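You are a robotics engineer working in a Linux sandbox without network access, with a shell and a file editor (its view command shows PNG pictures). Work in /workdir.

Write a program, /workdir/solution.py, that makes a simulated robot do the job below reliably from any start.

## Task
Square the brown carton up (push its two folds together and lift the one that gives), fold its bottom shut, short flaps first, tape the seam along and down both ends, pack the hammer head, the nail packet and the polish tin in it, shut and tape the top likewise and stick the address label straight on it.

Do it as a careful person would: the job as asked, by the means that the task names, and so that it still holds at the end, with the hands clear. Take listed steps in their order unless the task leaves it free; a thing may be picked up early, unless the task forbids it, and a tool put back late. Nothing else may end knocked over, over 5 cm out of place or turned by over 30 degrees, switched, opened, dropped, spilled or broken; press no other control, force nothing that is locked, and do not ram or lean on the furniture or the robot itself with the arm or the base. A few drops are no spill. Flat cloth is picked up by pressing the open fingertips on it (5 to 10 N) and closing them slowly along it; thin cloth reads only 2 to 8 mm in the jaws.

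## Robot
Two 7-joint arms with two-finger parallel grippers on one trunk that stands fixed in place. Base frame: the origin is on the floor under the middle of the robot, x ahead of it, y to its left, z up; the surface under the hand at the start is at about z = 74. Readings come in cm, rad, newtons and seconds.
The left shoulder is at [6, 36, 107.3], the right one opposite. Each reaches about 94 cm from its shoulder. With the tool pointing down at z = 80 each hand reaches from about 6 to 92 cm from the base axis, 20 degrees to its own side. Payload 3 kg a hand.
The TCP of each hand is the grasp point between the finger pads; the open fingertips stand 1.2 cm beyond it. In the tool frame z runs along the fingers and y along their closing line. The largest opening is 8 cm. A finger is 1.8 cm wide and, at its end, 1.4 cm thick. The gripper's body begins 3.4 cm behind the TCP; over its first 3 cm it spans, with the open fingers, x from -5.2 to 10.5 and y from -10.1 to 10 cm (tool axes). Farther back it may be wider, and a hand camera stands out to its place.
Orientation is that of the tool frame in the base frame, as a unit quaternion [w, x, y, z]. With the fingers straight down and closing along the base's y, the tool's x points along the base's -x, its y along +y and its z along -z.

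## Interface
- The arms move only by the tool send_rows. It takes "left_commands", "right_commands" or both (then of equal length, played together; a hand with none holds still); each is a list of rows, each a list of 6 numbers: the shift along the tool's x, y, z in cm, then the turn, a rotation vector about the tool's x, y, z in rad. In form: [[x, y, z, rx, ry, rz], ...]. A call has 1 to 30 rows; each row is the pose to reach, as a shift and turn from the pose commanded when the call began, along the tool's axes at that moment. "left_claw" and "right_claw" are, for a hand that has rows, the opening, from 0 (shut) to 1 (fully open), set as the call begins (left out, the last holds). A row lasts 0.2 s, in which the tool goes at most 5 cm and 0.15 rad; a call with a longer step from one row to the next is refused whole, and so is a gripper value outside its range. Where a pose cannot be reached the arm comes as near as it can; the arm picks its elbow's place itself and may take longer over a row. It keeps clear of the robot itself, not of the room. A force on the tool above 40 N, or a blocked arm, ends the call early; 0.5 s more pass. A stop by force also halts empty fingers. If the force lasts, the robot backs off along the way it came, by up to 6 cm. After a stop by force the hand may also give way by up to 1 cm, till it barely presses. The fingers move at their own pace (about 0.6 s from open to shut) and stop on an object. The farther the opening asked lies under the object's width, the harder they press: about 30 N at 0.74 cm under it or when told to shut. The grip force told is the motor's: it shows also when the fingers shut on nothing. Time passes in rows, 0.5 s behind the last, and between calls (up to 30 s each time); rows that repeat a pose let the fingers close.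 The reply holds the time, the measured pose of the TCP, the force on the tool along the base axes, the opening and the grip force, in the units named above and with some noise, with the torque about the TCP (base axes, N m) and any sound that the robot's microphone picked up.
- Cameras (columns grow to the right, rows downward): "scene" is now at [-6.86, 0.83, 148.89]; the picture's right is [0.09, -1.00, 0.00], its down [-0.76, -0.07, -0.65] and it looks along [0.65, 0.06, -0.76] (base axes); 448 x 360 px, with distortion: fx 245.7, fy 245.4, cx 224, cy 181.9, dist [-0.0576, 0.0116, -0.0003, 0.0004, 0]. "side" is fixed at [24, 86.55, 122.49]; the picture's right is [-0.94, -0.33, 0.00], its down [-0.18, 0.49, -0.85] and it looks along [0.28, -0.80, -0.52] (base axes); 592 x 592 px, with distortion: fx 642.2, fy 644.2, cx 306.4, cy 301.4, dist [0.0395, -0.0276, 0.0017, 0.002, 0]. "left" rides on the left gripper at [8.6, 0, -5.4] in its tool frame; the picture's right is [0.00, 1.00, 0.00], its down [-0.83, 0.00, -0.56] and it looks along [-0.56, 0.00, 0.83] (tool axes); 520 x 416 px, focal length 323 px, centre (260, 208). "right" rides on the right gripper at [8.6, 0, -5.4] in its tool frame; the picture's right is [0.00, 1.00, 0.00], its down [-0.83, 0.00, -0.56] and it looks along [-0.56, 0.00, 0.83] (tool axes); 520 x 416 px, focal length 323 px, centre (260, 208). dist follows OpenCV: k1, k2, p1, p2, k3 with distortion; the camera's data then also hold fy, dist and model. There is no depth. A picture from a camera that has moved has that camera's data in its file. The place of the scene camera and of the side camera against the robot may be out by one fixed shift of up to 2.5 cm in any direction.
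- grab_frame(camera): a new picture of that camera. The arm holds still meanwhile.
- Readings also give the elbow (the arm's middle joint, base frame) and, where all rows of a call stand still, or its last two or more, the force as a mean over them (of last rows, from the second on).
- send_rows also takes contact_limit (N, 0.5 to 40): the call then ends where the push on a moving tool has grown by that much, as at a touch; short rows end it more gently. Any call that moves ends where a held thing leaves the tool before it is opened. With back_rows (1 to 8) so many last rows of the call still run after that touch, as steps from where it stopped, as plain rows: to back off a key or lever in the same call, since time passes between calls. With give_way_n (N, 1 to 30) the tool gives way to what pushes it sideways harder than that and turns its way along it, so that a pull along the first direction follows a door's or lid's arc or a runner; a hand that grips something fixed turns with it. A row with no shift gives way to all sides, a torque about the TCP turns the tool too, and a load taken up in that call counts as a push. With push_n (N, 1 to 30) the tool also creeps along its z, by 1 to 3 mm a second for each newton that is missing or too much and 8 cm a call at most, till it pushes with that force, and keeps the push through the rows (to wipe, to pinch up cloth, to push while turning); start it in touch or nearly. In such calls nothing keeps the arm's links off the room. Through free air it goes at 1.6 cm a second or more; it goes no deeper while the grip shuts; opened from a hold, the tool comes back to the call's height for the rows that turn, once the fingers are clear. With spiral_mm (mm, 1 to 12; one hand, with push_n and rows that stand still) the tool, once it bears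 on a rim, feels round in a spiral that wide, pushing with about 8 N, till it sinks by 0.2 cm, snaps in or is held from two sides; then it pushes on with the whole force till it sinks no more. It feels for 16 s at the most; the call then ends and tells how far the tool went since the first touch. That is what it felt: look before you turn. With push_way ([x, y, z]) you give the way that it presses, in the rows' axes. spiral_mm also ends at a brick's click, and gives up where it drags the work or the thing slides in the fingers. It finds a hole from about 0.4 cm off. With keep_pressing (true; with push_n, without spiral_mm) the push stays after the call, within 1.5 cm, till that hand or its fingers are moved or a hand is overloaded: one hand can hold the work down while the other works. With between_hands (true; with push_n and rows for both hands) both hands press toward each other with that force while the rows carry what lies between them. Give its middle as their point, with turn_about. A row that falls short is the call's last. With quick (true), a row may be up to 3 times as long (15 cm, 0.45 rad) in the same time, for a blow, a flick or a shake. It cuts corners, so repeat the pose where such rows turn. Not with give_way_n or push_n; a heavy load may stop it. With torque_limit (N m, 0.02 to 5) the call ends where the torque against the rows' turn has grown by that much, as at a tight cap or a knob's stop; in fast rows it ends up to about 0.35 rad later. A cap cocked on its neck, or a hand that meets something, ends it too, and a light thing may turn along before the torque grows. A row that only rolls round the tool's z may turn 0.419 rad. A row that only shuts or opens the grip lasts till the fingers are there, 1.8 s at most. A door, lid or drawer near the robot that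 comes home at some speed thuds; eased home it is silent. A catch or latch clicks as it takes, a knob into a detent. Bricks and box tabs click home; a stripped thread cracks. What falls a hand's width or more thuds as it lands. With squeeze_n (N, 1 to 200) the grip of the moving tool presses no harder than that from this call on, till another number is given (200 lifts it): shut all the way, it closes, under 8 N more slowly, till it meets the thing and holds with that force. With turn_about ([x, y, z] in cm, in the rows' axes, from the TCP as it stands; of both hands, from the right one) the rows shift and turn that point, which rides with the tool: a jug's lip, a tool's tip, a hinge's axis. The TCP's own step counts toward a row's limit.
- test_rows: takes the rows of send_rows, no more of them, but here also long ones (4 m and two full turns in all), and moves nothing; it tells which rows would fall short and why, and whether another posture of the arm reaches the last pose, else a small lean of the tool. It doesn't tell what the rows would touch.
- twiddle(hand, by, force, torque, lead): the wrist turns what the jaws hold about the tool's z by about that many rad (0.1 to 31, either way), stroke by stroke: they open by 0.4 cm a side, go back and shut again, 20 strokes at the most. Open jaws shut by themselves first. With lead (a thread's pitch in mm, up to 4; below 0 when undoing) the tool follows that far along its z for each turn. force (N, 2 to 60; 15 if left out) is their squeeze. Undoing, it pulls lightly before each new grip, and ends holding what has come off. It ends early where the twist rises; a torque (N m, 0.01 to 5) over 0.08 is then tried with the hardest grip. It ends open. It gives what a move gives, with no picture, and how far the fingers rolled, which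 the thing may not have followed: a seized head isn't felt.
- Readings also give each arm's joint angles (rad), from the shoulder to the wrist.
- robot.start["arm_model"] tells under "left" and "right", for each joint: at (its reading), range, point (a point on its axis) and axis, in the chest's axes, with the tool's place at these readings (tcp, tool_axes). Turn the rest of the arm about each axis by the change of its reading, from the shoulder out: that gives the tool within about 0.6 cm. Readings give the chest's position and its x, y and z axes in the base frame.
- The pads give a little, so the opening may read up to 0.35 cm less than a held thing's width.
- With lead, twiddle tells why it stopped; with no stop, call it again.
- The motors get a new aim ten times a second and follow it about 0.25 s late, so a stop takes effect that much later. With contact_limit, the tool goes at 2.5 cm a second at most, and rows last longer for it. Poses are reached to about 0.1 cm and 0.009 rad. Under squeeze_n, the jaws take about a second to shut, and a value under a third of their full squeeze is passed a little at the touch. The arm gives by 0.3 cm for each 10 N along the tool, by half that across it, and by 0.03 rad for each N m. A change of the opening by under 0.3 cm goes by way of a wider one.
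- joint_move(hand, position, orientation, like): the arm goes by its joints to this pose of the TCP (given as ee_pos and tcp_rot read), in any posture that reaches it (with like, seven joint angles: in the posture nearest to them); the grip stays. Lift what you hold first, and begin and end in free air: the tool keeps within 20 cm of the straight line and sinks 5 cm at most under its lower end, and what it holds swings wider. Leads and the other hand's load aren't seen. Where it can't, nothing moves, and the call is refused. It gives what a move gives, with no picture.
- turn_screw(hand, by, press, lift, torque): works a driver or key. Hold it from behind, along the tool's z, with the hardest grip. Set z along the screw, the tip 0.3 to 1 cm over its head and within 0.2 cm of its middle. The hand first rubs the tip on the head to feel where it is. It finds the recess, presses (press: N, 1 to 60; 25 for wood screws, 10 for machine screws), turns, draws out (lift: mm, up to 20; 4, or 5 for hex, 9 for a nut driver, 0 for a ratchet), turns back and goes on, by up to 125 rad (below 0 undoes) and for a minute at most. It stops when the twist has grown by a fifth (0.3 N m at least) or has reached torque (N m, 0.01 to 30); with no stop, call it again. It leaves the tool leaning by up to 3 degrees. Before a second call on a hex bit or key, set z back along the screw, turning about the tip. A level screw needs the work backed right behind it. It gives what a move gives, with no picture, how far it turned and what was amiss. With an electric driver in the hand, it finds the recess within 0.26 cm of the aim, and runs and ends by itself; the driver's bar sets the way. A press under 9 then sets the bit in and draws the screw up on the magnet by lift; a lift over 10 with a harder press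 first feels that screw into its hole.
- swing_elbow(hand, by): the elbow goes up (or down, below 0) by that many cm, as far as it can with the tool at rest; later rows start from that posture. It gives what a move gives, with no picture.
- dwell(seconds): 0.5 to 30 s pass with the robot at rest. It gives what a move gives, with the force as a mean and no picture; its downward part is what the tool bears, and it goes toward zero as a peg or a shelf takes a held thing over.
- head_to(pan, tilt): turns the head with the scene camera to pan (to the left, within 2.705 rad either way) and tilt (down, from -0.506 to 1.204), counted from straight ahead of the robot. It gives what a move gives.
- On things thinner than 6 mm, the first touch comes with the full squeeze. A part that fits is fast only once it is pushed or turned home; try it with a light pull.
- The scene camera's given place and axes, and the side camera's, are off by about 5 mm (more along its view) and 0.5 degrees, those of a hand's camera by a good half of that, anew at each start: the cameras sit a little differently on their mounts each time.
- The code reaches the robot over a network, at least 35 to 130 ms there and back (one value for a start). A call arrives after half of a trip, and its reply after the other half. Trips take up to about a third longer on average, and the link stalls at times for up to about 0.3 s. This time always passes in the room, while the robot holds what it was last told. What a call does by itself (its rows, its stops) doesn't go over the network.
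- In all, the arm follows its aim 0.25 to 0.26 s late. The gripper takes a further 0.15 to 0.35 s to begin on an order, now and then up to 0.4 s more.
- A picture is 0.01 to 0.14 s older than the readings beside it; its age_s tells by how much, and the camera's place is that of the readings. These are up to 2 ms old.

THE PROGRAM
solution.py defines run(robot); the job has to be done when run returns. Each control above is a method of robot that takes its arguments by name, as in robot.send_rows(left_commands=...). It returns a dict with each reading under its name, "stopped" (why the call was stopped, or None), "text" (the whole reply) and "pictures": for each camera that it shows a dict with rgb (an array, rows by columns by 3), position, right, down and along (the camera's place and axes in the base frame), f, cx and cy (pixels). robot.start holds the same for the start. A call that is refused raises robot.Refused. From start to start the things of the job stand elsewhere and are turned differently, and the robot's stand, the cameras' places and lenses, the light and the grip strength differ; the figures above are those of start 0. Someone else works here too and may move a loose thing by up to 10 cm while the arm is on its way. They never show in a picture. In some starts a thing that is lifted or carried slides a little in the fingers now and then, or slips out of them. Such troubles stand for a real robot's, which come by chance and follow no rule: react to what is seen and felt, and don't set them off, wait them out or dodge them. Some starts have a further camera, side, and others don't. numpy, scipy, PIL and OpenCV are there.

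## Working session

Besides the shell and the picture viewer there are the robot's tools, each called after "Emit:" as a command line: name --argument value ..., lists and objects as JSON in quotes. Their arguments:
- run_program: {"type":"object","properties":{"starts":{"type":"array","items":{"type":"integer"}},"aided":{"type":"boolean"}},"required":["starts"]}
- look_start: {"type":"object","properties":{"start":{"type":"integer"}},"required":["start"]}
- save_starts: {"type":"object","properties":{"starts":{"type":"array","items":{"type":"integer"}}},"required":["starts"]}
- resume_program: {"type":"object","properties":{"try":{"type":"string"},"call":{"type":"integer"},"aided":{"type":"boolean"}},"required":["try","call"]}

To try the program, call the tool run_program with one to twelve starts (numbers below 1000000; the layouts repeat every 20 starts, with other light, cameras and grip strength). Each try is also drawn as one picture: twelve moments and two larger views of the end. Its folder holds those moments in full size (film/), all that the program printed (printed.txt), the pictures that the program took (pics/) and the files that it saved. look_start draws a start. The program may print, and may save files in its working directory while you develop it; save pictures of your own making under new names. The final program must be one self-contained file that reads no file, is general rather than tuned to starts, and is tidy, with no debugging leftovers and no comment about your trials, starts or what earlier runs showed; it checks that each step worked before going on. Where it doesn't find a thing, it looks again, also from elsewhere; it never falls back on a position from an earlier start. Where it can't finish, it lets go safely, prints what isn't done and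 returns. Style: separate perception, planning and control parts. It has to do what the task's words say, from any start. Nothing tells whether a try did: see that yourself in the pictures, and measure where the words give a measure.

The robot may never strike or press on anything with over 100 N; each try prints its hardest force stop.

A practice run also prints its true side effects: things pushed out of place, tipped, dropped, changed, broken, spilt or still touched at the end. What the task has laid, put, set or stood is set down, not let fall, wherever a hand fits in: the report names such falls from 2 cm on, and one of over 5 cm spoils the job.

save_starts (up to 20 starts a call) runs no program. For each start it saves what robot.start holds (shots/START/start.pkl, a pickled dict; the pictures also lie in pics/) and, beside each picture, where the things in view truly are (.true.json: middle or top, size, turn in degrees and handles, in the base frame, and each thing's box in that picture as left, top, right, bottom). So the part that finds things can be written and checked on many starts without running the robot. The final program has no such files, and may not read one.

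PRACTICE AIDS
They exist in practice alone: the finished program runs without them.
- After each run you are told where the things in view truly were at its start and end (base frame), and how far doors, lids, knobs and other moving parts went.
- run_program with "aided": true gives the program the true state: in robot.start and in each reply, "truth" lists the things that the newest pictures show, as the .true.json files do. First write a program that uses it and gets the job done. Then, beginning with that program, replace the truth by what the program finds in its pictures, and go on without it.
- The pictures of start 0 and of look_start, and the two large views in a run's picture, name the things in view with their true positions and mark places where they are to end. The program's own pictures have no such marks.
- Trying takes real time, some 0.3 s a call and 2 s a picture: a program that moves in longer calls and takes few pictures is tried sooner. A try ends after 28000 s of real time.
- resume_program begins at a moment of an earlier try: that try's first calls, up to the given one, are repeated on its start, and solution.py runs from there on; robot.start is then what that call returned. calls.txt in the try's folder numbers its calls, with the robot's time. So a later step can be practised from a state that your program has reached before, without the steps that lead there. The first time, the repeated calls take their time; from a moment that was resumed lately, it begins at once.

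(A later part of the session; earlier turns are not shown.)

```bash
cd /workdir && sed -n 301,540p src/d_planning.py; cat src/e_control.py
```

```text
    def __init__(self, parts):
        self.faces = [np.unique(ConvexHull(part).equations.round(4), axis=0) for part in parts]

    def distances(self, points):
        nearest = np.full(points.shape[:-1], np.inf)
        for faces in self.faces:
            nearest = np.minimum(nearest, (points @ faces[:, :3].T + faces[:, 3]).max(axis=-1))
        return nearest

    def clearance(self, points):
        return self.distances(points).min()


def ease(arm, frames, way, obstacles):
    """For each frame, how easy a way given in it is for an arm's joints and its wrist: 1 is ample, below 0 it is impossible."""
    room, wrists = arm.rehearse(frames, way)
    gap = np.minimum(obstacles.distances(wrists), wrists[..., 2] - TABLE_HEIGHT).min(axis=0) - Arm.WRIST_RADIUS
    return np.minimum(room / 0.25, gap / AMPLE_ROOM)


def inside_table(table, point):
    return cv2.pointPolygonTest(table, tuple(map(float, point[:2])), True)


class Work:
    """A part of the job, in its own frame: the hands' ways, the space that they and their loads pass, and where the carton stands."""

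    def __init__(self, moves, loads, footprint):
        self.ways = [(hand, [lookout_poses()[hand], (vec(0, 18 * SIDE[hand], 28), upright()), shifted(way[0], 10 * EZ), *way])
                     for move in moves for hand, way in move.items()]
        points = np.vstack([hand_points(pose, 5) for move in moves for way in move.values() for pose in filled_in(way, 3.0, 0.2)] + loads)
        self.space = thinned(points[(points[:, 2] < 9.5) | (points[:, 0] > 10 + 0.5 * points[:, 2])])
        self.low_space = self.space[self.space[:, 2] < 7]
        self.footprint = footprint

    def room(self, frame, obstacles, table):
        support = min(inside_table(table, corner) for corner in frame.to_base(self.footprint))
        return min(obstacles.clearance(frame.to_base(self.space)), support + 1)

    def best_frame(self, arms, obstacles, table, yaws, cost):
        """Where the work has most room both on the table and in the joints, and that room (1 is ample); cost(frame) tells good places apart."""
        frames = [Frame(vec(x, y, TABLE_HEIGHT), yaw) for x in range(36, 66, 3) for y in range(-6, 22, 3) for yaw in yaws]
        for refined in (False, True):
            room = np.minimum([self.room(frame, obstacles, table) / AMPLE_ROOM for frame in frames], 1)
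            frames, room = zip(*[pair for pair in zip(frames, room) if pair[1] > room.max() - 1])
            reach = np.minimum(np.min([ease(arms[hand], frames, way, obstacles) for hand, way in self.ways], axis=0), 1.5)
            k = np.argmax(np.minimum(room, reach) + 0.2 * (room + reach) - [cost(frame) for frame in frames])
            if refined:
                return frames[k], min(room[k], reach[k])
            frames = [Frame(frames[k].origin + (x, y, 0), frames[k].yaw + turn) for x, y, turn in box(range(-2, 3), range(-2, 3), (-2.5, 0, 2.5))]


def squaring_work():
    """From the flat carton to its short bottom flaps."""
    lying, standing = Frame(LYING_PLACE + FLANK * EZ), Frame(STANDING_PLACE + BOTTOM_UP.middle * EZ)
    moves = [together(fold_grip(1.1), *[opening_poses(*key) for key in OPENING]),
             together(held_at(lying, standing_grip(0, 2)), held_at(standing, standing_grip(1, 1.5))),
             together(*[held_at(Frame(STANDING_PLACE, -90), short_flap_poses(BOTTOM_UP, *key)) for key in ((-15, 5.5), (90, 3.3), (165, 3.2))])]
    tube = box((-TUBE_HALF, TUBE_HALF + STANDING_PLACE[0]), (-END - 3, END - 3), (0, 10))
    return Work(moves, [cloud(FLAT.parts), cloud([tube, tube * (0.8, 1, 0.5) + (0, -5, 2)])], box((-7, 11.5), (-17, 17), (0,)))


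def seam_work():
    """From the long bottom flaps to the label."""
    moves, loads = [], []
    gun = (cloud(GUN.bulk) - GUN_GRIP[0]) @ GUN_GRIP[1]
    for stance in (BOTTOM_UP, UPRIGHT):
        folding = together(*[long_flap_poses(stance, *key) for key in ((-45, 6), (93, 4))])
        taping = [Seat().pose(*key) for key in taping_keys(stance)]
        folding['left'] += [long_flap_poses(stance, -10, 8)['left'], straddling_pose(stance, -10, 8), *steadying_way(stance)]
        moves += [folding, {'right': taping}]
        loads += [position + gun @ axes.T for position, axes in taping]
    moves += [together(*[held_at(Frame(height * EZ), overturning_grip(*key)) for height, *key in (
                  (BOTTOM_UP.middle, 0, 1.5), (17.5, 0, 0), (17.5, 0.2, 0), (17, 0.5, 0), (16, 0.8, 0), (15, 1, 0), (UPRIGHT.middle, 1, 1))]),
              together(*[splaying_poses(*key) for key in ((10, 6), (-50, 4.2), (-110, 4.2), (-155, 4.2))]),
              together(*[raising_poses(*key) for key in ((SPREAD[0], 8), (SPREAD[0], 6.4), (-50, 6), (10, 5.5))]),
              together(*[short_flap_poses(UPRIGHT, *key) for key in ((-15, 5.5), (30, 4.5), (90, 3.3), (140, 3.2))]),
              {'left': [label_laying_pose(5.9, 8), label_laying_pose(7.8, 3.5)]}]
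    loads += [cloud([box((-END, END), (-FLANK - 3, FLANK + 3), (0, 3)), box((-END, END), (-FLANK - FLAP, FLANK + FLAP), (5, 9))])]
    return Work(moves, loads, box((-END, END), (-FLANK, FLANK), (0,)))


def plan_slide(start, goal, fixed, loose, table):
    """Frames that take the flat carton to a goal: straight, or by way of a place with room to turn it."""
    outline = cloud([box((-TUBE_HALF, TUBE_HALF), (y,), (1,)) for y in (-FLAT_HALF, FLAT_HALF)]
                    + [box((x,), (-FLAT_HALF, FLAT_HALF), (1,)) for x in (-TUBE_HALF, TUBE_HALF)])
    hindrances = ((10, Obstacles(fixed)), (1, Obstacles(loose)))

    def frames(stops):
        return [first.toward(second, share) for first, second in zip(stops, stops[1:])
                for share in np.linspace(0, 1, 2 + int(first.gap(second) + abs(second.yaw - first.yaw) / 3))[1:]]

    def cost(way):
        return sum(0.05 + max(0, 6 - inside_table(table, frame.origin)) ** 2
                   + sum(weight * max(0, 2 - obstacles.clearance(frame.to_base(outline))) ** 2 for weight, obstacles in hindrances) for frame in way)

    turning_places = [goal.origin + (x, y, 0) for x in range(-6, 9, 2) for y in range(-8, 9, 2)]
    way = min([frames([start, goal])] + [frames([start, Frame(place, start.yaw), Frame(place, goal.yaw), goal]) for place in turning_places], key=cost)
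    return way, np.vstack([frame.to_base(cloud(FLAT.parts, 2.0)) for frame in way])


def sliding_poses(turn, height):
    """Both hands on the flat carton, placed so that they keep side by side while it turns."""
    line = BASE.moved(turn=turn / 2)
    return {hand: line.pose(tip_at((0, side * 9, height), upright(-side * 90))) for hand, side in SIDE.items()}


def grasp_width(thing):
    return thing.size[1] if thing in ITEMS else GUN_HANDLE


def grasp_opening(thing):
    return min(grasp_width(thing) + 2.4, FULL_OPENING)


def overlooking(thing, pose, height):
    """The pose from which a hand sees a thing before it goes down to a pose."""
    return pose[0] + height * EZ, pose[1] if thing in ITEMS else upright(tilt_and_yaw(pose[1])[1])


def plan_grasps(thing, places, obstacles, arms, spare=0.0):
    """For each place of a thing, the hand and its pose (base frame) for lifting it there with room to spare (cm), or None."""
    turns, pose = range(0, 360, 30 if thing is TIN else 180), (vec(0, 0, thing.size[2] - 0.4), upright())
    if thing not in ITEMS:
        turns, pose, arms = (0,), GUN_GRIP if thing is GUN else FLIPPED_GRIP, {'right': arms['right']}
    frames, points = [place.moved(turn=turn) for place in places for turn in turns], hand_points(pose, grasp_opening(thing))
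    room = np.array([obstacles.clearance(frame.to_base(points)) for frame in frames])
    options = [[] for _ in places]
    for hand, arm in arms.items():
        reach = ease(arm, frames, [shifted(pose, 16 * EZ), pose], obstacles)
        for k in np.flatnonzero((room > 0.5 + spare) & (reach > 0.35 + 0.3 * spare)):
            merit = min(room[k], 1.5) + 0.5 * min(reach[k], 2) + 0.01 * SIDE[hand] * frames[k].origin[1]
            options[k // len(turns)].append((merit, hand, frames[k].pose(pose)))
    return [max(found, key=lambda option: option[0])[1:] if found else None for found in options]


def fingertips_down(axes):
    """The pose in which the lowest part of the nearly shut fingertips is at the origin."""
    corners = box((-TIP_HALF, TIP_HALF), (-FINGER - DRAG_OPENING / 2, FINGER + DRAG_OPENING / 2), (TIP_REACH,)) @ axes.T
    return -corners[corners[:, 2] < corners[:, 2].min() + 0.01].mean(axis=0), axes


class Dragging:
    """Finds ways of moving a thing with the fingertips at a point of its frame, each as the hand, its pose (base frame) and the shift."""

    def __init__(self, thing, place, obstacles, arms, point):
        self.thing, self.place, self.obstacles, self.arms = thing, place, obstacles, arms
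        frames = [place.moved(point, turn) for turn in range(0, 360, 30)]
        itself, holds = Obstacles(place.place(thing.bulk)), []
        for hand, tilt in itertools.product(arms, DRAG_TILTS):
            pose = fingertips_down(rot(tilt, 1.0) @ upright())
            for frame, easy in zip(frames, ease(arms[hand], frames, [shifted(pose, 14 * EZ), pose], obstacles)):
                points = hand_points(frame.pose(pose), DRAG_OPENING)
                needed = np.interp(np.linalg.norm(points - frame.origin, axis=1), (3, 6), (-0.3, 1.0))
                if easy > 0.35 and np.all(itself.distances(points) > needed) and points[:, 2].min() > TABLE_HEIGHT + 0.8:
                    awkward = np.linalg.norm(tilt) / 30 - min(easy, 2) + (thing is GUN) * 2 * cos(frame.yaw - place.yaw)
                    holds.append((awkward, hand, frame.pose(pose)))
        self.holds = [hold[1:] for hold in sorted(holds, key=lambda hold: hold[0])]

    def to_where(self, table, good):
        """The shortest way to a place that good(places) accepts, or None."""
        body = self.place.to_base(cloud(self.thing.bulk))
        needed = min(self.obstacles.clearance(body), 1.0) - 0.05
        shifts = [distance * vec(cos(heading), sin(heading), 0) for distance in (*range(3, 27, 2), 29, 33) for heading in range(0, 360, 15)]
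        shifts = [shift for shift in shifts if inside_table(table, self.place.origin + shift) > 5 and self._room(body, shift) > needed]
        return self.by(itertools.compress(shifts, shifts and good([Frame(self.place.origin + shift, self.place.yaw) for shift in shifts])))

    def by(self, shifts):
        """The way for the first of some shifts that a hand can make, or None."""
        for shift, (hand, pose) in itertools.product(shifts, self.holds):
            if (self._room(hand_points(pose, DRAG_OPENING), shift) > 0.7
                    and ease(self.arms[hand], [BASE], [pose, shifted(pose, shift)], self.obstacles)[0] > 0.35):
                return hand, pose, shift
        return None

    def _room(self, points, shift):
        return min(self.obstacles.clearance(points + share * shift) for share in np.linspace(0, 1, 2 + int(np.linalg.norm(shift) / 2)))


def plan_freeing(posture, place, obstacles, table, arms):
    """A drag that takes a dropped gun to where a hand can lift it or else out into the open. None if there is no such drag."""
    def room(frame):
        return min(obstacles.clearance(frame.to_base(body)), inside_table(table, frame.origin) - 5)

    body, dragging = cloud(posture.bulk, 2.5), Dragging(posture, place, obstacles, arms, posture.size[2] * EZ)
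    wishes = [lambda places: plan_grasps(posture, places, obstacles, arms, 0.9)] if posture in FLAT_POSTURES else []
    wishes += [lambda places, wanted=wanted: [room(frame) > wanted for frame in places] for wanted in (8, 5, 2) if room(place) < wanted - 1.5]
    return next(filter(None, (dragging.to_where(table, wish) for wish in wishes)), None)


def plan_toppling(posture, place, obstacles, table, arms):
    """A rising push against the tape that tips the gun off its edge: onto its plate if there is room, or else to the other side. Or None."""
    def push(side):
        lying = place.to_base(cloud(posture.bulk) @ rot(EX, 90 * side) + vec(0, 2.5 * side, 3))
        if inside_table(table, place.to_base(11 * side * EY)) < 0 or obstacles.clearance(lying) < 1:
            return None
        return Dragging(posture, place, obstacles, arms, vec(0, -5.5 * side, posture.size[2] - 3)).by([place.axes @ (0, 8.5 * side, 3.6)])

    to_plate = np.sign(posture.others[0][:, 1].mean())
    return push(to_plate) or push(-to_plate)


def plan_turning(posture, place, obstacles, table, arms):
    """A push against the handle or the nose that turns a gun which lies flat, if possible toward an easier grasp. Or None."""
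    def push(side, end):
        turned, tangent = place.moved(turn=40 * side), side * np.cross(EZ, unit(end))
        if inside_table(table, turned.origin) < 4 or obstacles.clearance(turned.to_base(cloud(posture.bulk))) < 0:
            return None
        return Dragging(posture, place, obstacles, arms, end - 5 * tangent + EZ).by([place.axes @ (14 * tangent - 3 * unit(end))])

    ends = [part.mean(axis=0) * (1, 1, 0) + x * EX for part, x in ((posture.parts[0], -4), (posture.others[-1], 1.5))]
    easier = -np.sign(wrist_turn('right', place.pose(FLIPPED_GRIP)))
    return next(filter(None, (push(side, end) for side in (easier, -easier) for end in ends)), None)


def laying_way():
    """In the frame where the gun is to lie: the hand that it hangs from sets its nose on the table and lays it down on its plate."""
    return [(vec(14.7 - 4 * cos(pitch), GUN_GRIP[0][1], 0) + rot(EY, pitch) @ vec(-23.5, 0, 3.1) + 4.5 * sin(pitch) * EZ,
             lean(EX, np.interp(pitch, (0, 50), (20, 50)), True)) for pitch in range(80, -1, -8)]


def plan_laying(near, obstacles, table, arms):
    """A frame near another, where the right hand can lay the hanging gun down and take it up again, or None."""
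    way, body = laying_way(), cloud(GUN.bulk, 2.5)
    space = thinned(np.vstack([1.2 * body, *[hand_points(pose, 4) for pose in way[::5]]]))
    frames = [near.moved((x, y, 0), turn) for x, y, turn in box(range(-16, 17, 4), range(-16, 17, 4), range(-180, 180, 30))]
    frames = [frame for frame in frames if inside_table(table, frame.origin) > 9 and inside_table(table, frame.to_base(ROLLER)) > 6
              and obstacles.clearance(frame.to_base(space)) > 1.5]
    if frames:
        graspable = np.array([grasp is not None for grasp in plan_grasps(GUN, frames, obstacles, arms, 0.9)])
        frames = list(itertools.compress(frames, graspable & (ease(arms['right'], frames, [shifted(way[0], 18 * EZ), *way], obstacles) > 0.8)))
    return min(frames, key=lambda frame: frame.gap(near) + 0.1 * abs(frame.yaw - near.yaw), default=None)


# ======================================================================================================
# Control
# ======================================================================================================

class Trouble(Exception):
    """A step did not go as planned."""


class Short(Trouble):
    """An arm could not reach a pose."""


class Hands:
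    """Moves the two hands along lists of poses and keeps track of what they were last told."""

    ROWS_PER_CALL = 30
    STIFFNESS = 33.0        # N for each cm that a hand gives
    TWIST = 0.03            # rad that it gives for each N m

    def __init__(self, robot):
        self.robot = robot
        self.reading = robot.start
        self.aim = {hand: self.pose(hand) for hand in SIDE}

    def pose(self, hand):
        w, x, y, z = self.reading[hand + '_tcp_rot']
        return vec(*self.reading[hand + '_ee_pos']), Rotation.from_quat([x, y, z, w]).as_matrix()

    def force(self, hand):
        return vec(*self.reading[hand + '_ft_force'])

    def torque(self, hand):
        return vec(*self.reading[hand + '_ft_torque'])

    def load(self, *hands):
        return max(np.linalg.norm(self.force(hand)) for hand in hands)

    def width(self, hand):
        return self.reading[hand + '_grip_width']

    def heard(self, sound):
        return any(sound in line for line in self.reading['text'].splitlines() if line.startswith('heard'))

    def view(self, hand):
        return View.of(hand, self.robot.grab_frame(camera=hand)['pictures'][hand])

    def wait(self, seconds):
        self._order('dwell', seconds=seconds)

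    def unloaded_pose(self, hand):
        """The measured pose less what the hand gives under its load."""
        position, axes = self.pose(hand)
        if self.load(hand) < 2.5:
            return position, axes
        twist = Rotation.from_rotvec(-self.TWIST * self.torque(hand)).as_matrix()
        return position - self.force(hand) / self.STIFFNESS, twist @ axes

    def move(self, frame=BASE, step=4.5, swing=0.14, hold=1, opening=None, limits=None, **ways):
        """Move hands together through their poses (left=[...], right=[...]), given in a frame.

        step (cm) and swing (rad) bound a row, hold rows end the move, opening (cm) is set as it begins and limits go
        to send_rows. Returns whether a contact limit ended the move; any other stop raises Trouble.
        """
        limits, corrected = limits or {}, False
        ways = {hand: [frame.pose(pose) for pose in way] for hand, way in ways.items()}
        claws = {} if opening is None else {hand + '_claw': float(np.clip(opening / FULL_OPENING, 0, 1)) for hand in ways}
        while True:
            paths = self._paths(ways, step, swing, hold)
            part = {hand: path[:self.ROWS_PER_CALL] for hand, path in paths.items()}
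            self._order('send_rows', **{hand + '_commands': self._rows(hand, poses) for hand, poses in part.items()}, **claws, **limits)
            stopped = self.reading['stopped']
            strayed = [hand for hand, poses in part.items() if not self._arrive(hand, poses[-1], limits.get('push_way'))]
            if stopped and 'contact_limit' in limits and 'as much as was asked' in self.reading['text']:
                return True
            if stopped:
                raise Trouble(f'a move was stopped ({stopped})')
            if strayed and (limits or corrected):
                raise Short('an arm fell short')
            if not strayed and len(paths[next(iter(paths))]) <= self.ROWS_PER_CALL:
                return False
            ways, corrected = {hand: path[self.ROWS_PER_CALL:] or path[-1:] for hand, path in paths.items()}, bool(strayed)

    def go(self, hand, *poses, **options):
        return self.move(**options, **{hand: poses})

    def shift(self, hand, *offsets, frame=BASE, **options):
        """Move one hand by offsets from its aim, along a frame's axes."""
        return self.go(hand, *[shifted(self.aim[hand], frame.axes @ offset) for offset in offsets], **options)

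    def travel(self, height, frame=BASE, opening=None, hold=1, **goals):
        """Bring hands to their goals by way of a height (base frame). Arms that get stuck up there go on by their joints."""
        ways = {hand: travel_way(hand, self.aim[hand], frame.pose(goal), height) for hand, goal in goals.items()}
        try:
            self.move(opening=opening, hold=hold, **ways)
        except Short:
            if min(self.aim[hand][0][2] for hand in ways) < height - 4:
                raise
            for hand, way in ways.items():
                self.go_by_joints(hand, way[-2])
            self.move(hold=hold, **{hand: way[-2:] for hand, way in ways.items()})

    def grip(self, hand, opening, rows=5):
        self.go(hand, opening=opening, hold=rows)

    def touch(self, hand, pose, force, frame=BASE, step=0.4):
        """Move toward a pose until the hand meets something; returns whether it did."""
        return self.go(hand, pose, frame=frame, step=step, limits={'contact_limit': force})

    def bear_down(self, hand, force):
        """Lower a hand onto something hard until it presses with about a force; returns whether it met anything."""
        met = self.touch(hand, shifted(self.aim[hand], -3 * EZ), 2.5, step=0.25)
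        for _ in range(2 * met):
            self.shift(hand, (self.force(hand)[2] - force) / self.STIFFNESS * EZ, step=0.1, hold=3)
        return met

    def push(self, force, way=-EZ, frame=BASE, keep=False, hold=5, step=0.6, swing=0.05, **ways):
        """Go through poses, or stand, while pressing with a force; way is along the frame's axes."""
        limits = {'push_n': force, 'push_way': (self.aim[next(iter(ways))][1].T @ frame.axes @ way).tolist()}
        self.move(frame, step, swing, hold, limits={**limits, 'keep_pressing': True} if keep else limits, **ways)

    def go_by_joints(self, hand, pose):
        """Take an arm through free air to a pose in an easy posture, if it can get there."""
        x, y, z, w = Rotation.from_matrix(pose[1]).as_quat().tolist()
        with contextlib.suppress(Trouble):
            self._order('joint_move', hand=hand, position=pose[0].tolist(), orientation=[w, x, y, z], like=Arm.EASY.tolist())
        self.aim[hand] = self.pose(hand)

    def unwind(self, hand):
        """Bring an arm that stands in free air back to an easy posture if it has wound itself up."""
        if np.abs(vec(*self.reading[hand + '_joint angles'])[[2, 4]]).max() > 0.5:
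            self.go_by_joints(hand, self.aim[hand])

    def raise_elbow(self, hand):
        self._order('swing_elbow', hand=hand, by=30)

    def _order(self, control, **arguments):
        try:
            self.reading = getattr(self.robot, control)(**arguments)
        except self.robot.Refused as refusal:
            raise Trouble(f'a move was refused ({refusal})') from refusal

    def _paths(self, ways, step, swing, hold):
        paths = {hand: [] for hand in ways}
        last = {hand: self.aim[hand] for hand in ways}
        for k in range(max(len(way) for way in ways.values())):
            goal = {hand: way[k] if k < len(way) else last[hand] for hand, way in ways.items()}
            count = max(steps_needed(last[hand], goal[hand], step, swing) for hand in ways)
            for hand in ways:
                paths[hand] += [between(last[hand], goal[hand], share) for share in np.linspace(0, 1, count + 1)[1:]]
            last = goal
        return {hand: path + [last[hand]] * hold for hand, path in paths.items()}

    def _rows(self, hand, poses):
        position, axes = self.aim[hand]
        return [(axes.T @ (p - position)).tolist() + rotation_between(axes, r).tolist() for p, r in poses]

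    def _arrive(self, hand, goal, push_way):
        """Bring the aim up to date after a call, so that it does not drift; returns whether the hand came to its goal."""
        position, axes = self.unloaded_pose(hand)
        if push_way is not None:
            way = self.aim[hand][1] @ push_way
            goal = shifted(goal, way * (way @ (position - goal[0])))
        load = self.load(hand)
        arrived = (np.linalg.norm(position - goal[0]) < 0.9 + 0.03 * load
                   and np.linalg.norm(rotation_between(axes, goal[1])) < 0.06 + 0.003 * load)
        trust = 1.0 if self.reading['stopped'] or not arrived else 0.4 * (load < 2.5)
        self.aim[hand] = between(goal, (position, axes), trust)
        return arrived
```

```bash
cd /workdir && sed -n 1,380p src/f_job.py
```

```text
# ======================================================================================================
# The job
# ======================================================================================================

TRIES_PER_STEP = 6


def check(condition, complaint):
    if not condition:
        raise Trouble(complaint)


class Job:
    """The steps of the job, each of which looks first, acts and then checks its result."""

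    def __init__(self, robot):
        self.hands = Hands(robot)
        self.first_views = [View.of(hand, picture) for hand, picture in robot.start['pictures'].items() if hand in SIDE]
        self.arms = {hand: Arm(robot.start['arm_model'][hand], vec(*robot.start['chest position'])) for hand in SIDE}
        self.cameras = self.table = self.site = self.carton = None
        self.expected = None    # the state that the carton is being brought into
        self.pinning = False    # whether the left hand is holding the flaps down
        self.places = {}        # the frame of each thing that lies on the table
        self.held = None        # the hand that carries something, that thing and the pose for putting it back
        self.seat = Seat()
        self.cut = False        # whether the tape for the present seam has been laid and cut
        self.rests = {}         # where each thing lay that was taken up and is not back yet

    def steps(self):
        return [('find the things', self.survey),
                ('square the carton up', self.square_up),
                ('stand the carton on its top', self.stand_up),
                ('fold the short bottom flaps', self.fold_short_flaps),
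                ('turn the seam into reach', self.spin),
                ('shut and tape the bottom', self.shut_and_tape),
                ('turn the carton upright', self.overturn),
                ('spread the long top flaps', self.splay),
                *[(f'pack the {item.name}', lambda item=item: self.pack(item)) for item in ITEMS],
                ('fold the short top flaps', self.fold_short_flaps),
                ('shut and tape the top', self.shut_and_tape),
                ('stick the label on', self.label)]

    # ---- looking

    @property
    def height(self):
        """The height at which the hands pass over the carton and the small things."""
        tops = [np.vstack(carton.bulk)[:, 2].max() for carton in (self.carton, self.expected) if carton]
        return max([TABLE_HEIGHT + FEEDER_TOP] + tops) + HEADROOM

    @property
    def free_arms(self):
        return {hand: arm for hand, arm in self.arms.items() if hand == 'right' or not self.pinning}

    def view(self, hand):
        return self.cameras.develop(self.hands.view(hand))

    def parts(self, *leaving_out):
        """The parts of all that is on the table or will be put back on it, but for some things."""
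        names = {thing.name for thing in leaving_out}
        parts = [part for thing, place in (*self.places.items(), *self.rests.items()) if thing.name not in names for part in place.place(thing.bulk)]
        return parts + (self.carton.bulk if self.carton and FLAT not in leaving_out else [])

    def obstacles(self, *leaving_out, also=()):
        return Obstacles([*self.parts(*leaving_out), *PEDESTALS, *also])

    def point_cameras(self, frame, poses):
        """Bring the hands that are free as near to their poses as they can get, each on its own side; returns those hands."""
        poses = {hand: pose for hand, pose in poses.items() if hand in self.free_arms}
        for hand, pose in poses.items():
            if SIDE[hand] * (self.hands.aim[hand][0] - frame.origin)[1] < -12:
                self.hands.travel(self.height, frame, **{hand: pose})
        with contextlib.suppress(Short):
            self.hands.travel(self.height, frame, FULL_OPENING, hold=3, **poses)
        return list(poses)

    def photograph(self, viewpoints):
        middle = Frame(vec(0, 6, TABLE_HEIGHT))
        return [self.hands.view(hand) for numbers in viewpoints for hand in self.point_cameras(middle, survey_poses(*numbers))]

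    def find(self, thing, views, reach=None):
        """Look for a thing in some views, within a reach of its last place or anywhere, and note where it is."""
        allowed = on_table(self.table) & (within(self.places[thing], reach) if reach else True)
        arguments = (views, TABLE_HEIGHT, self.parts(thing), allowed)
        found = (find_feeder(*arguments) if thing is FEEDER else find_flat(*arguments, self.places.get(FLAT)) if thing is FLAT
                 else find_thing(thing, *arguments))
        if found:
            self.places[thing] = found
        return found

    def find_again(self, thing, views):
        """Look for a thing near its last place, and then all over the table."""
        found = self.find(thing, views, 14)
        for viewpoints in (SURVEY, SECOND_SURVEY):
            if not found:
                views = views + [self.cameras.develop(view) for view in self.photograph(viewpoints)]
                found = self.find(thing, views)
        check(found, f'the {thing.name} is not to be seen')
        return found

    def look_out(self):
        """Views from opposite corners of the site, by the hands that are free."""
        hands = self.point_cameras(lookout_frame(self.site), lookout_poses())
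        for hand in hands:
            self.hands.unwind(hand)
        return [self.view(hand) for hand in hands]

    def look_at_carton(self, *alternatives):
        """Find the carton as it should be now, as it was, or in one of some other states; returns the views."""
        guesses, views = [guess for guess in (self.expected, self.carton, *alternatives) if guess], self.look_out()
        known = hand_parts(self.hands.pose('left'), self.hands.width('left')) if self.pinning else ()
        found = find_carton(views, guesses, known)
        if not found:
            views += [self.cameras.develop(view) for view in self.photograph(SURVEY)]
            found = find_carton(views, guesses, known)
        check(found, 'the carton does not look as it should')
        self.carton, self.expected = found, None
        return views

    def sees_inside(self, item):
        """Look down into the carton for an item."""
        pose = self.carton.frame.pose(viewpoint((-3, 0, 33), 0, 20))
        self.make_way('left', pose)
        self.hands.travel(self.height, opening=FULL_OPENING, hold=3, left=pose)
        return coloured_area([self.view('left')], item.colour, self.carton.frame.moved(3.5 * EZ), LENGTH / 2 - 1, WIDTH / 2 - 1) > 9

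    def survey(self):
        views, wanted = list(self.first_views), (LEAFLET, FEEDER, GUN, FLAT, TIN, PACKET, HAMMER)
        for viewpoints in (SURVEY, SECOND_SURVEY):
            views += self.photograph(viewpoints)
            self.cameras, self.places = Cameras(views, TABLE_HEIGHT), {}
            developed = [self.cameras.develop(view) for view in views]
            self.table = find_table(developed, TABLE_HEIGHT)
            missing = [thing.name for thing in wanted if not self.find(thing, developed)]
            if not missing:
                break
        check(not missing, 'not found: ' + ', '.join(missing))

    def choose_site(self, work, yaws, movable):
        """Choose the best frame for some work: clear of what must stay put and, if that can be, of movable things and near
        the carton. Returns its room (1 is ample)."""
        near = self.carton.frame if self.carton else self.places[FLAT]
        loose = [Obstacles(self.places[thing].place(thing.bulk)) for thing in movable]

        def cost(frame):
            return 0.005 * frame.gap(near) + 0.1 * sum(thing.clearance(frame.to_base(work.low_space)) < 1.3 for thing in loose)

        self.site, room = work.best_frame(self.arms, Obstacles(self.parts(FLAT, *movable)), self.table, yaws, cost)
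        return room

    # ---- handling loose things

    def make_way(self, hand, goal):
        """Park the other hand if it stands near the way to a goal."""
        other, = set(SIDE) - {hand}
        if not self.pinning and SIDE[hand] * (goal[0] - self.hands.aim[other][0])[1] < 33:
            aside = np.clip(SIDE[other] * goal[0][1] + 34, 54, 68)
            self.hands.travel(self.height, **{other: (vec(44, aside * SIDE[other], TABLE_HEIGHT + 35), upright())})

    def approach(self, thing, plan, height):
        """Bring a hand over a thing until it has seen it stay in place. plan() gives the hand, its pose and maybe more."""
        for _ in range(4):
            planned = plan()
            check(planned, f'no hand gets at the {thing.name}')
            hand, pose, *more = planned
            before = self.places[thing]
            self.make_way(hand, pose)
            over = overlooking(thing, pose, height)
            blind = thing in FALLEN or self.arms[hand].rehearse([BASE], [over])[0][0] < 0
            self.hands.travel(self.height, opening=FULL_OPENING, hold=3, **{hand: shifted(pose, height * EZ) if blind else over})
            if blind:       # one view says little about a fallen gun, and far out the camera cannot be turned down
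                return planned
            now = self.find_again(thing, [self.view(hand)]).nearest_turn(before, min(thing.period, 180) if thing in ITEMS else 360)
            if before.gap(now) < 1.2 and abs(now.yaw - before.yaw) < 10 and np.allclose(self.hands.aim[hand][0], over[0], atol=1):
                return hand, now.pose(before.local_pose(pose)), *more
        raise Trouble(f'the {thing.name} does not stay in one place')

    def grasp(self, thing):
        return plan_grasps(thing, [self.places[thing]], self.obstacles(thing), self.free_arms)[0]

    def pick_up(self, thing, height):
        """Grasp a thing on the table, after dragging it to where a hand gets at it if need be; returns that hand."""
        def plan():
            if not self.grasp(thing):
                self.clear_away([item for item in ITEMS if item in self.places] if thing in ITEMS else [thing], self.site.origin[None], self.carton.bulk)
            return self.grasp(thing)

        hand, pose = self.approach(thing, plan, height)
        self.hands.go(hand, shifted(pose, 4.5 * EZ), opening=grasp_opening(thing))
        check(not self.hands.touch(hand, pose, 6, step=0.6), f'the fingers met something beside the {thing.name}')
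        self.hands.grip(hand, 0)
        check(min(grasp_width(thing), thing.size[2]) - 0.6 < self.hands.width(hand) < grasp_width(thing) + 0.6, f'the {thing.name} is not in the fingers')
        self.held = hand, thing, self.rests.setdefault(thing, self.places[thing]).pose(self.places[thing].local_pose(pose))
        return hand

    def set_down(self, hand, pose):
        """Lower what a hand holds until it, or the hand, is borne, and let go."""
        self.hands.touch(hand, shifted(pose, -1.5 * EZ), 3)
        self.hands.grip(hand, self.hands.width(hand) + 1.0, 4)
        self.held = None
        self.hands.shift(hand, 14 * EZ)

    def put_back(self):
        hand, thing, pose = self.held
        self.hands.go(hand, shifted(pose, 18 * EZ), shifted(pose, 2.5 * EZ), hold=3)
        self.set_down(hand, pose)
        self.places[thing] = self.rests[thing]

    def drag(self, thing, plan):
        """Drag a thing under the fingertips; plan() gives the hand, its pose and the shift. Returns a view from above after it."""
        hands, above = self.hands, 13 if thing in ITEMS else 15
        hand, pose, shift = self.approach(thing, plan, above)
        if thing is GUN:
            self.rests.setdefault(GUN, self.places[GUN])
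        self.make_way(hand, shifted(pose, shift))
        hands.go(hand, shifted(pose, 1.5 * EZ), opening=DRAG_OPENING, hold=3)
        check(hands.bear_down(hand, 10) and hands.pose(hand)[0][2] > pose[0][2] - 1, f'the fingers do not meet the {thing.name}')
        with contextlib.suppress(Trouble):     # the look that follows tells how far the thing came
            hands.shift(hand, shift, step=1.0, hold=2, limits={'contact_limit': 18})
        self.places[thing] = Frame(self.places[thing].origin + (hands.aim[hand][0] - pose[0]) * (1, 1, 0), self.places[thing].yaw)
        with contextlib.suppress(Short):
            hands.go(hand, shifted(hands.aim[hand], 3 * EZ), overlooking(thing, hands.aim[hand], above))
        hands.grip(hand, FULL_OPENING)
        return self.view(hand)

    def clear_away(self, things, space, bulk):
        """Drag things out of a space (points), to where a hand can lift them beside some bulk. Returns whether any needed it."""
        def good(thing, places, spare, *ignored):
            grasps = plan_grasps(thing, places, self.obstacles(FLAT, thing, *ignored, also=bulk), self.free_arms, spare)
            return [grasp and Obstacles(place.place(thing.bulk)).clearance(space) > 1 + 1.5 * spare for place, grasp in zip(places, grasps)]

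        def plan(thing, *ignored):
            dragging = Dragging(thing, self.places[thing], self.obstacles(thing, *ignored), self.free_arms, thing.size[2] * EZ)
            plans = (dragging.to_where(self.table, lambda places: good(thing, places, spare, *ignored)) for spare in (0.9, 0.3))
            return next(filter(None, plans), None)

        for drags in range(9):
            misplaced = [thing for thing in things if not good(thing, [self.places[thing]], 0)[0]]
            if not misplaced:
                return drags > 0
            thing = max(misplaced, key=lambda thing: self.places[thing].gap(self.site))
            if not plan(thing):
                others = [item for item in ITEMS if item in things and item is not thing]
                past_others = plan(thing, *others)
                check(past_others, f'there is no free place for the {thing.name}')
                body = self.places[thing].to_base(1.5 * cloud(thing.bulk))
                self.clear_away(others, np.vstack([space, *[body + share * past_others[2] for share in np.linspace(0, 1, 9)]]), bulk)
            self.find_again(thing, [self.drag(thing, lambda: plan(thing))])
        raise Trouble('the things stay in the way')

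    # ---- squaring up

    def lay_out(self):
        """Slide the flat carton to a site with room for opening it, after clearing the way there."""
        work, yaws = squaring_work(), (-15, -10, -5, 0)
        if self.choose_site(work, yaws, ITEMS) < 0.45:
            self.choose_site(work, yaws, (*ITEMS, GUN))
        for _ in range(5):
            flat = self.places[FLAT]
            turn = wrap(self.site.yaw - flat.yaw)
            in_place = flat.gap(self.site) < 0.9 and abs(turn) < 3
            goal = flat if in_place else Frame(self.site.origin, flat.yaw + np.clip(turn, -100, 100))
            way, swept = plan_slide(flat, goal, self.parts(FLAT, *ITEMS), self.parts(FLAT, LEAFLET, FEEDER, GUN), self.table)
            self.clear_away((*ITEMS, GUN), np.vstack([swept, self.site.to_base(work.low_space)]), [])
            if self.find_again(FLAT, self.look_out()).gap(flat) > 1.2:
                continue
            if in_place:
                return
            self.slide(self.places[FLAT], way)
            self.find_again(FLAT, self.look_out())
        raise Trouble('the flat carton did not follow the fingers')

    def slide(self, flat, way):
        hands = self.hands
        hands.travel(self.height, flat, 2.5, **sliding_poses(way[-1].yaw - flat.yaw, 2.2))
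        hands.push(8, left=[], right=[])
        for first in range(0, len(way), 20):
            grip, part = {hand: flat.local_pose(hands.aim[hand]) for hand in SIDE}, way[first:first + 20]
            hands.push(8, step=2.0, swing=0.1, hold=2, **together(*[held_at(frame, grip) for frame in part]))
            flat = self.places[FLAT] = part[-1]

    def break_open(self, flat):
        """Push the flat carton's folds together and lift the right one, which gives."""
        hands = self.hands
        hands.travel(self.height, flat, 4.8, **fold_grip(1.1, 0.8))
        hands.move(flat, step=0.4, **together(fold_grip(1.1), fold_grip(0.5)))
        hands.move(flat, step=0.15, hold=3, **together(fold_grip(-0.3)))
        check(2 < hands.load('left', 'right') < 24, 'the folds are not between the fingers')
        slack = (10 - hands.load('left', 'right')) * FOLD_GIVE
        hands.move(flat, step=0.15, **together(fold_grip(-0.3 - slack)))
        hands.shift('right', 1.2 * EZ, step=0.3)
        hands.move(flat, step=0.1, hold=5, **together(opening_poses(*OPENING[0, :-1], 1.22 + slack)))
        hands.move(flat, step=0.15, **together(opening_poses(*OPENING[0])))
        self.expected = Carton(flat, (30,))
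        hands.move(flat, hold=3, **opening_way(OPENING[:4]))
        check(1.5 < hands.load('left', 'right') < 15, 'the fold did not give')

    def square_up(self):
        """Open the carton and bend its walls past square, since they spring back."""
        hands = self.hands
        if self.carton:
            middle = self.site.to_local(self.carton.frame.origin)[1]
            flat, keys = self.carton.frame.moved(-middle * EY), reopening_keys(self.carton.bends[0], middle)
            hands.travel(self.height, flat, 4.8, **opening_poses(*keys[0, :-1], -1.5))
            hands.move(flat, step=0.3, **together(opening_poses(*keys[0])))
        else:
            self.lay_out()
            flat, keys = self.places[FLAT], OPENING[3:]
            self.break_open(flat)
            del self.places[FLAT]
        self.expected = Carton(flat.moved(LYING_PLACE), (84,))
        hands.move(flat, hold=3, **opening_way(keys))
        hands.wait(25)
        hands.move(flat, hold=3, **opening_way(EASING))
        hands.move(step=0.6, **{hand: [shifted(hands.aim[hand], flat.axes @ by)] for hand, by in (('left', (0, 5, 3)), ('right', (0, -6, 0)))})
        self.look_at_carton()
        check(72 < self.carton.bends[0] < 105, 'the carton is not square')

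    def turn_over(self, grip, middle, result, end, heights, opening):
        """Squeeze the carton at the height of its middle, turn it as grip says at some heights, and set it down in an end frame."""
        hands, squeeze = self.hands, -0.5
        start, end = self.carton.frame.moved(middle * EZ), end.moved(result.stance.middle * EZ)
        hands.travel(self.height, start, opening, **grip(0, 1.8))
        hands.move(start, step=0.3, hold=3, **together(grip(0, squeeze)))
        check(6 < hands.load('left', 'right') < 25, 'the carton is not between the hands')
        self.expected, frames = result, [start.toward(end, share) for share in np.linspace(0, 1, len(heights))]
        hands.move(step=1.5, swing=0.1, hold=2, **together(*[
            held_at(Frame(vec(*frame.origin[:2], TABLE_HEIGHT + height), frame.yaw), grip(share, squeeze))
            for frame, share, height in zip(frames, np.linspace(0, 1, len(heights)), heights)]))
        hands.move(end.moved(EZ), step=1.5, **together(grip(1, squeeze)))
        hands.move(end, step=0.4, hold=2, **together(grip(1, squeeze)))
        hands.move(end, step=0.6, **together(grip(1, 1.0), held_at(Frame(5 * EZ), grip(1, 2.5))))
        self.look_at_carton()

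    def stand_up(self):
        if self.carton.stance is None:
            shares, end = np.linspace(0, 1, 10), self.site.moved(STANDING_PLACE)
            self.turn_over(standing_grip, FLANK, Carton(end.moved(turn=-90), OPEN, BOTTOM_UP), end,
                           FLANK + 1 + 4.3 * shares + 3 * sin(180 * shares), 4.4)
        check(self.carton.stance is BOTTOM_UP, 'the carton does not stand')

    def overturn(self):
        self.look_at_carton()
        if self.carton.stance is BOTTOM_UP:
            self.turn_over(overturning_grip, BOTTOM_UP.middle, Carton(self.site, OPEN, UPRIGHT), self.site.moved(0.1 * EZ),
                           17.5 - 2.5 * np.linspace(0, 1, 21) ** 3, FULL_OPENING)
        check(self.carton.stance is UPRIGHT, 'the carton is not upright')

    # ---- folding

    def sweep(self, poses, *keys, **options):
        """Move through poses(angle, reach) for some (angle, reach) keys."""
        return self.hands.move(self.carton.frame, step=1.0, hold=2, **options, **together(*[poses(*key) for key in keys]))

    def fold_short_flaps(self):
        """Bend the short flaps far past level and hold them, so that they stay level when let go."""
        def poses(angle, reach):
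            return short_flap_poses(self.carton.stance, angle, reach)

        self.expected = replace(self.carton, bends=self.carton.bends[:2] + (88,))
        self.hands.travel(self.height, self.carton.frame, FULL_OPENING, **poses(-15, 5.5))
        self.sweep(poses, (0, 5), (30, 4.5), (60, 4), (90, 3.3), (110, 3.2), (128, 3.2))
        for angle in range(136, 169, 8):
            self.sweep(poses, (angle, 3.2))
            if self.hands.load('left', 'right') > 12:
                break
        self.hands.wait(15)
        self.sweep(poses, (110, 3), (70, 3), (30, 5))
        self.hands.move(**{hand: [shifted(self.hands.aim[hand], by) for by in ((0, 0, 5), (0, 10 * side, 8))] for hand, side in SIDE.items()})
        self.look_at_carton()
        check(self.carton.bends[2] > 65, 'the short flaps did not stay folded')

    def spin(self):
        """Turn the carton on the table by one of its long flaps."""
        work = seam_work()
        self.choose_site(work, (-5, 0, 5, 10, 15), ITEMS)
        hands, start, end = self.hands, self.carton.frame, self.site.moved(*FOLDING_DRIFT)
        swept = [start.toward(end, share).to_base(cloud([box((-END, END), (-FLANK, FLANK), (1,))])) for share in np.linspace(0, 1, 9)]
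```

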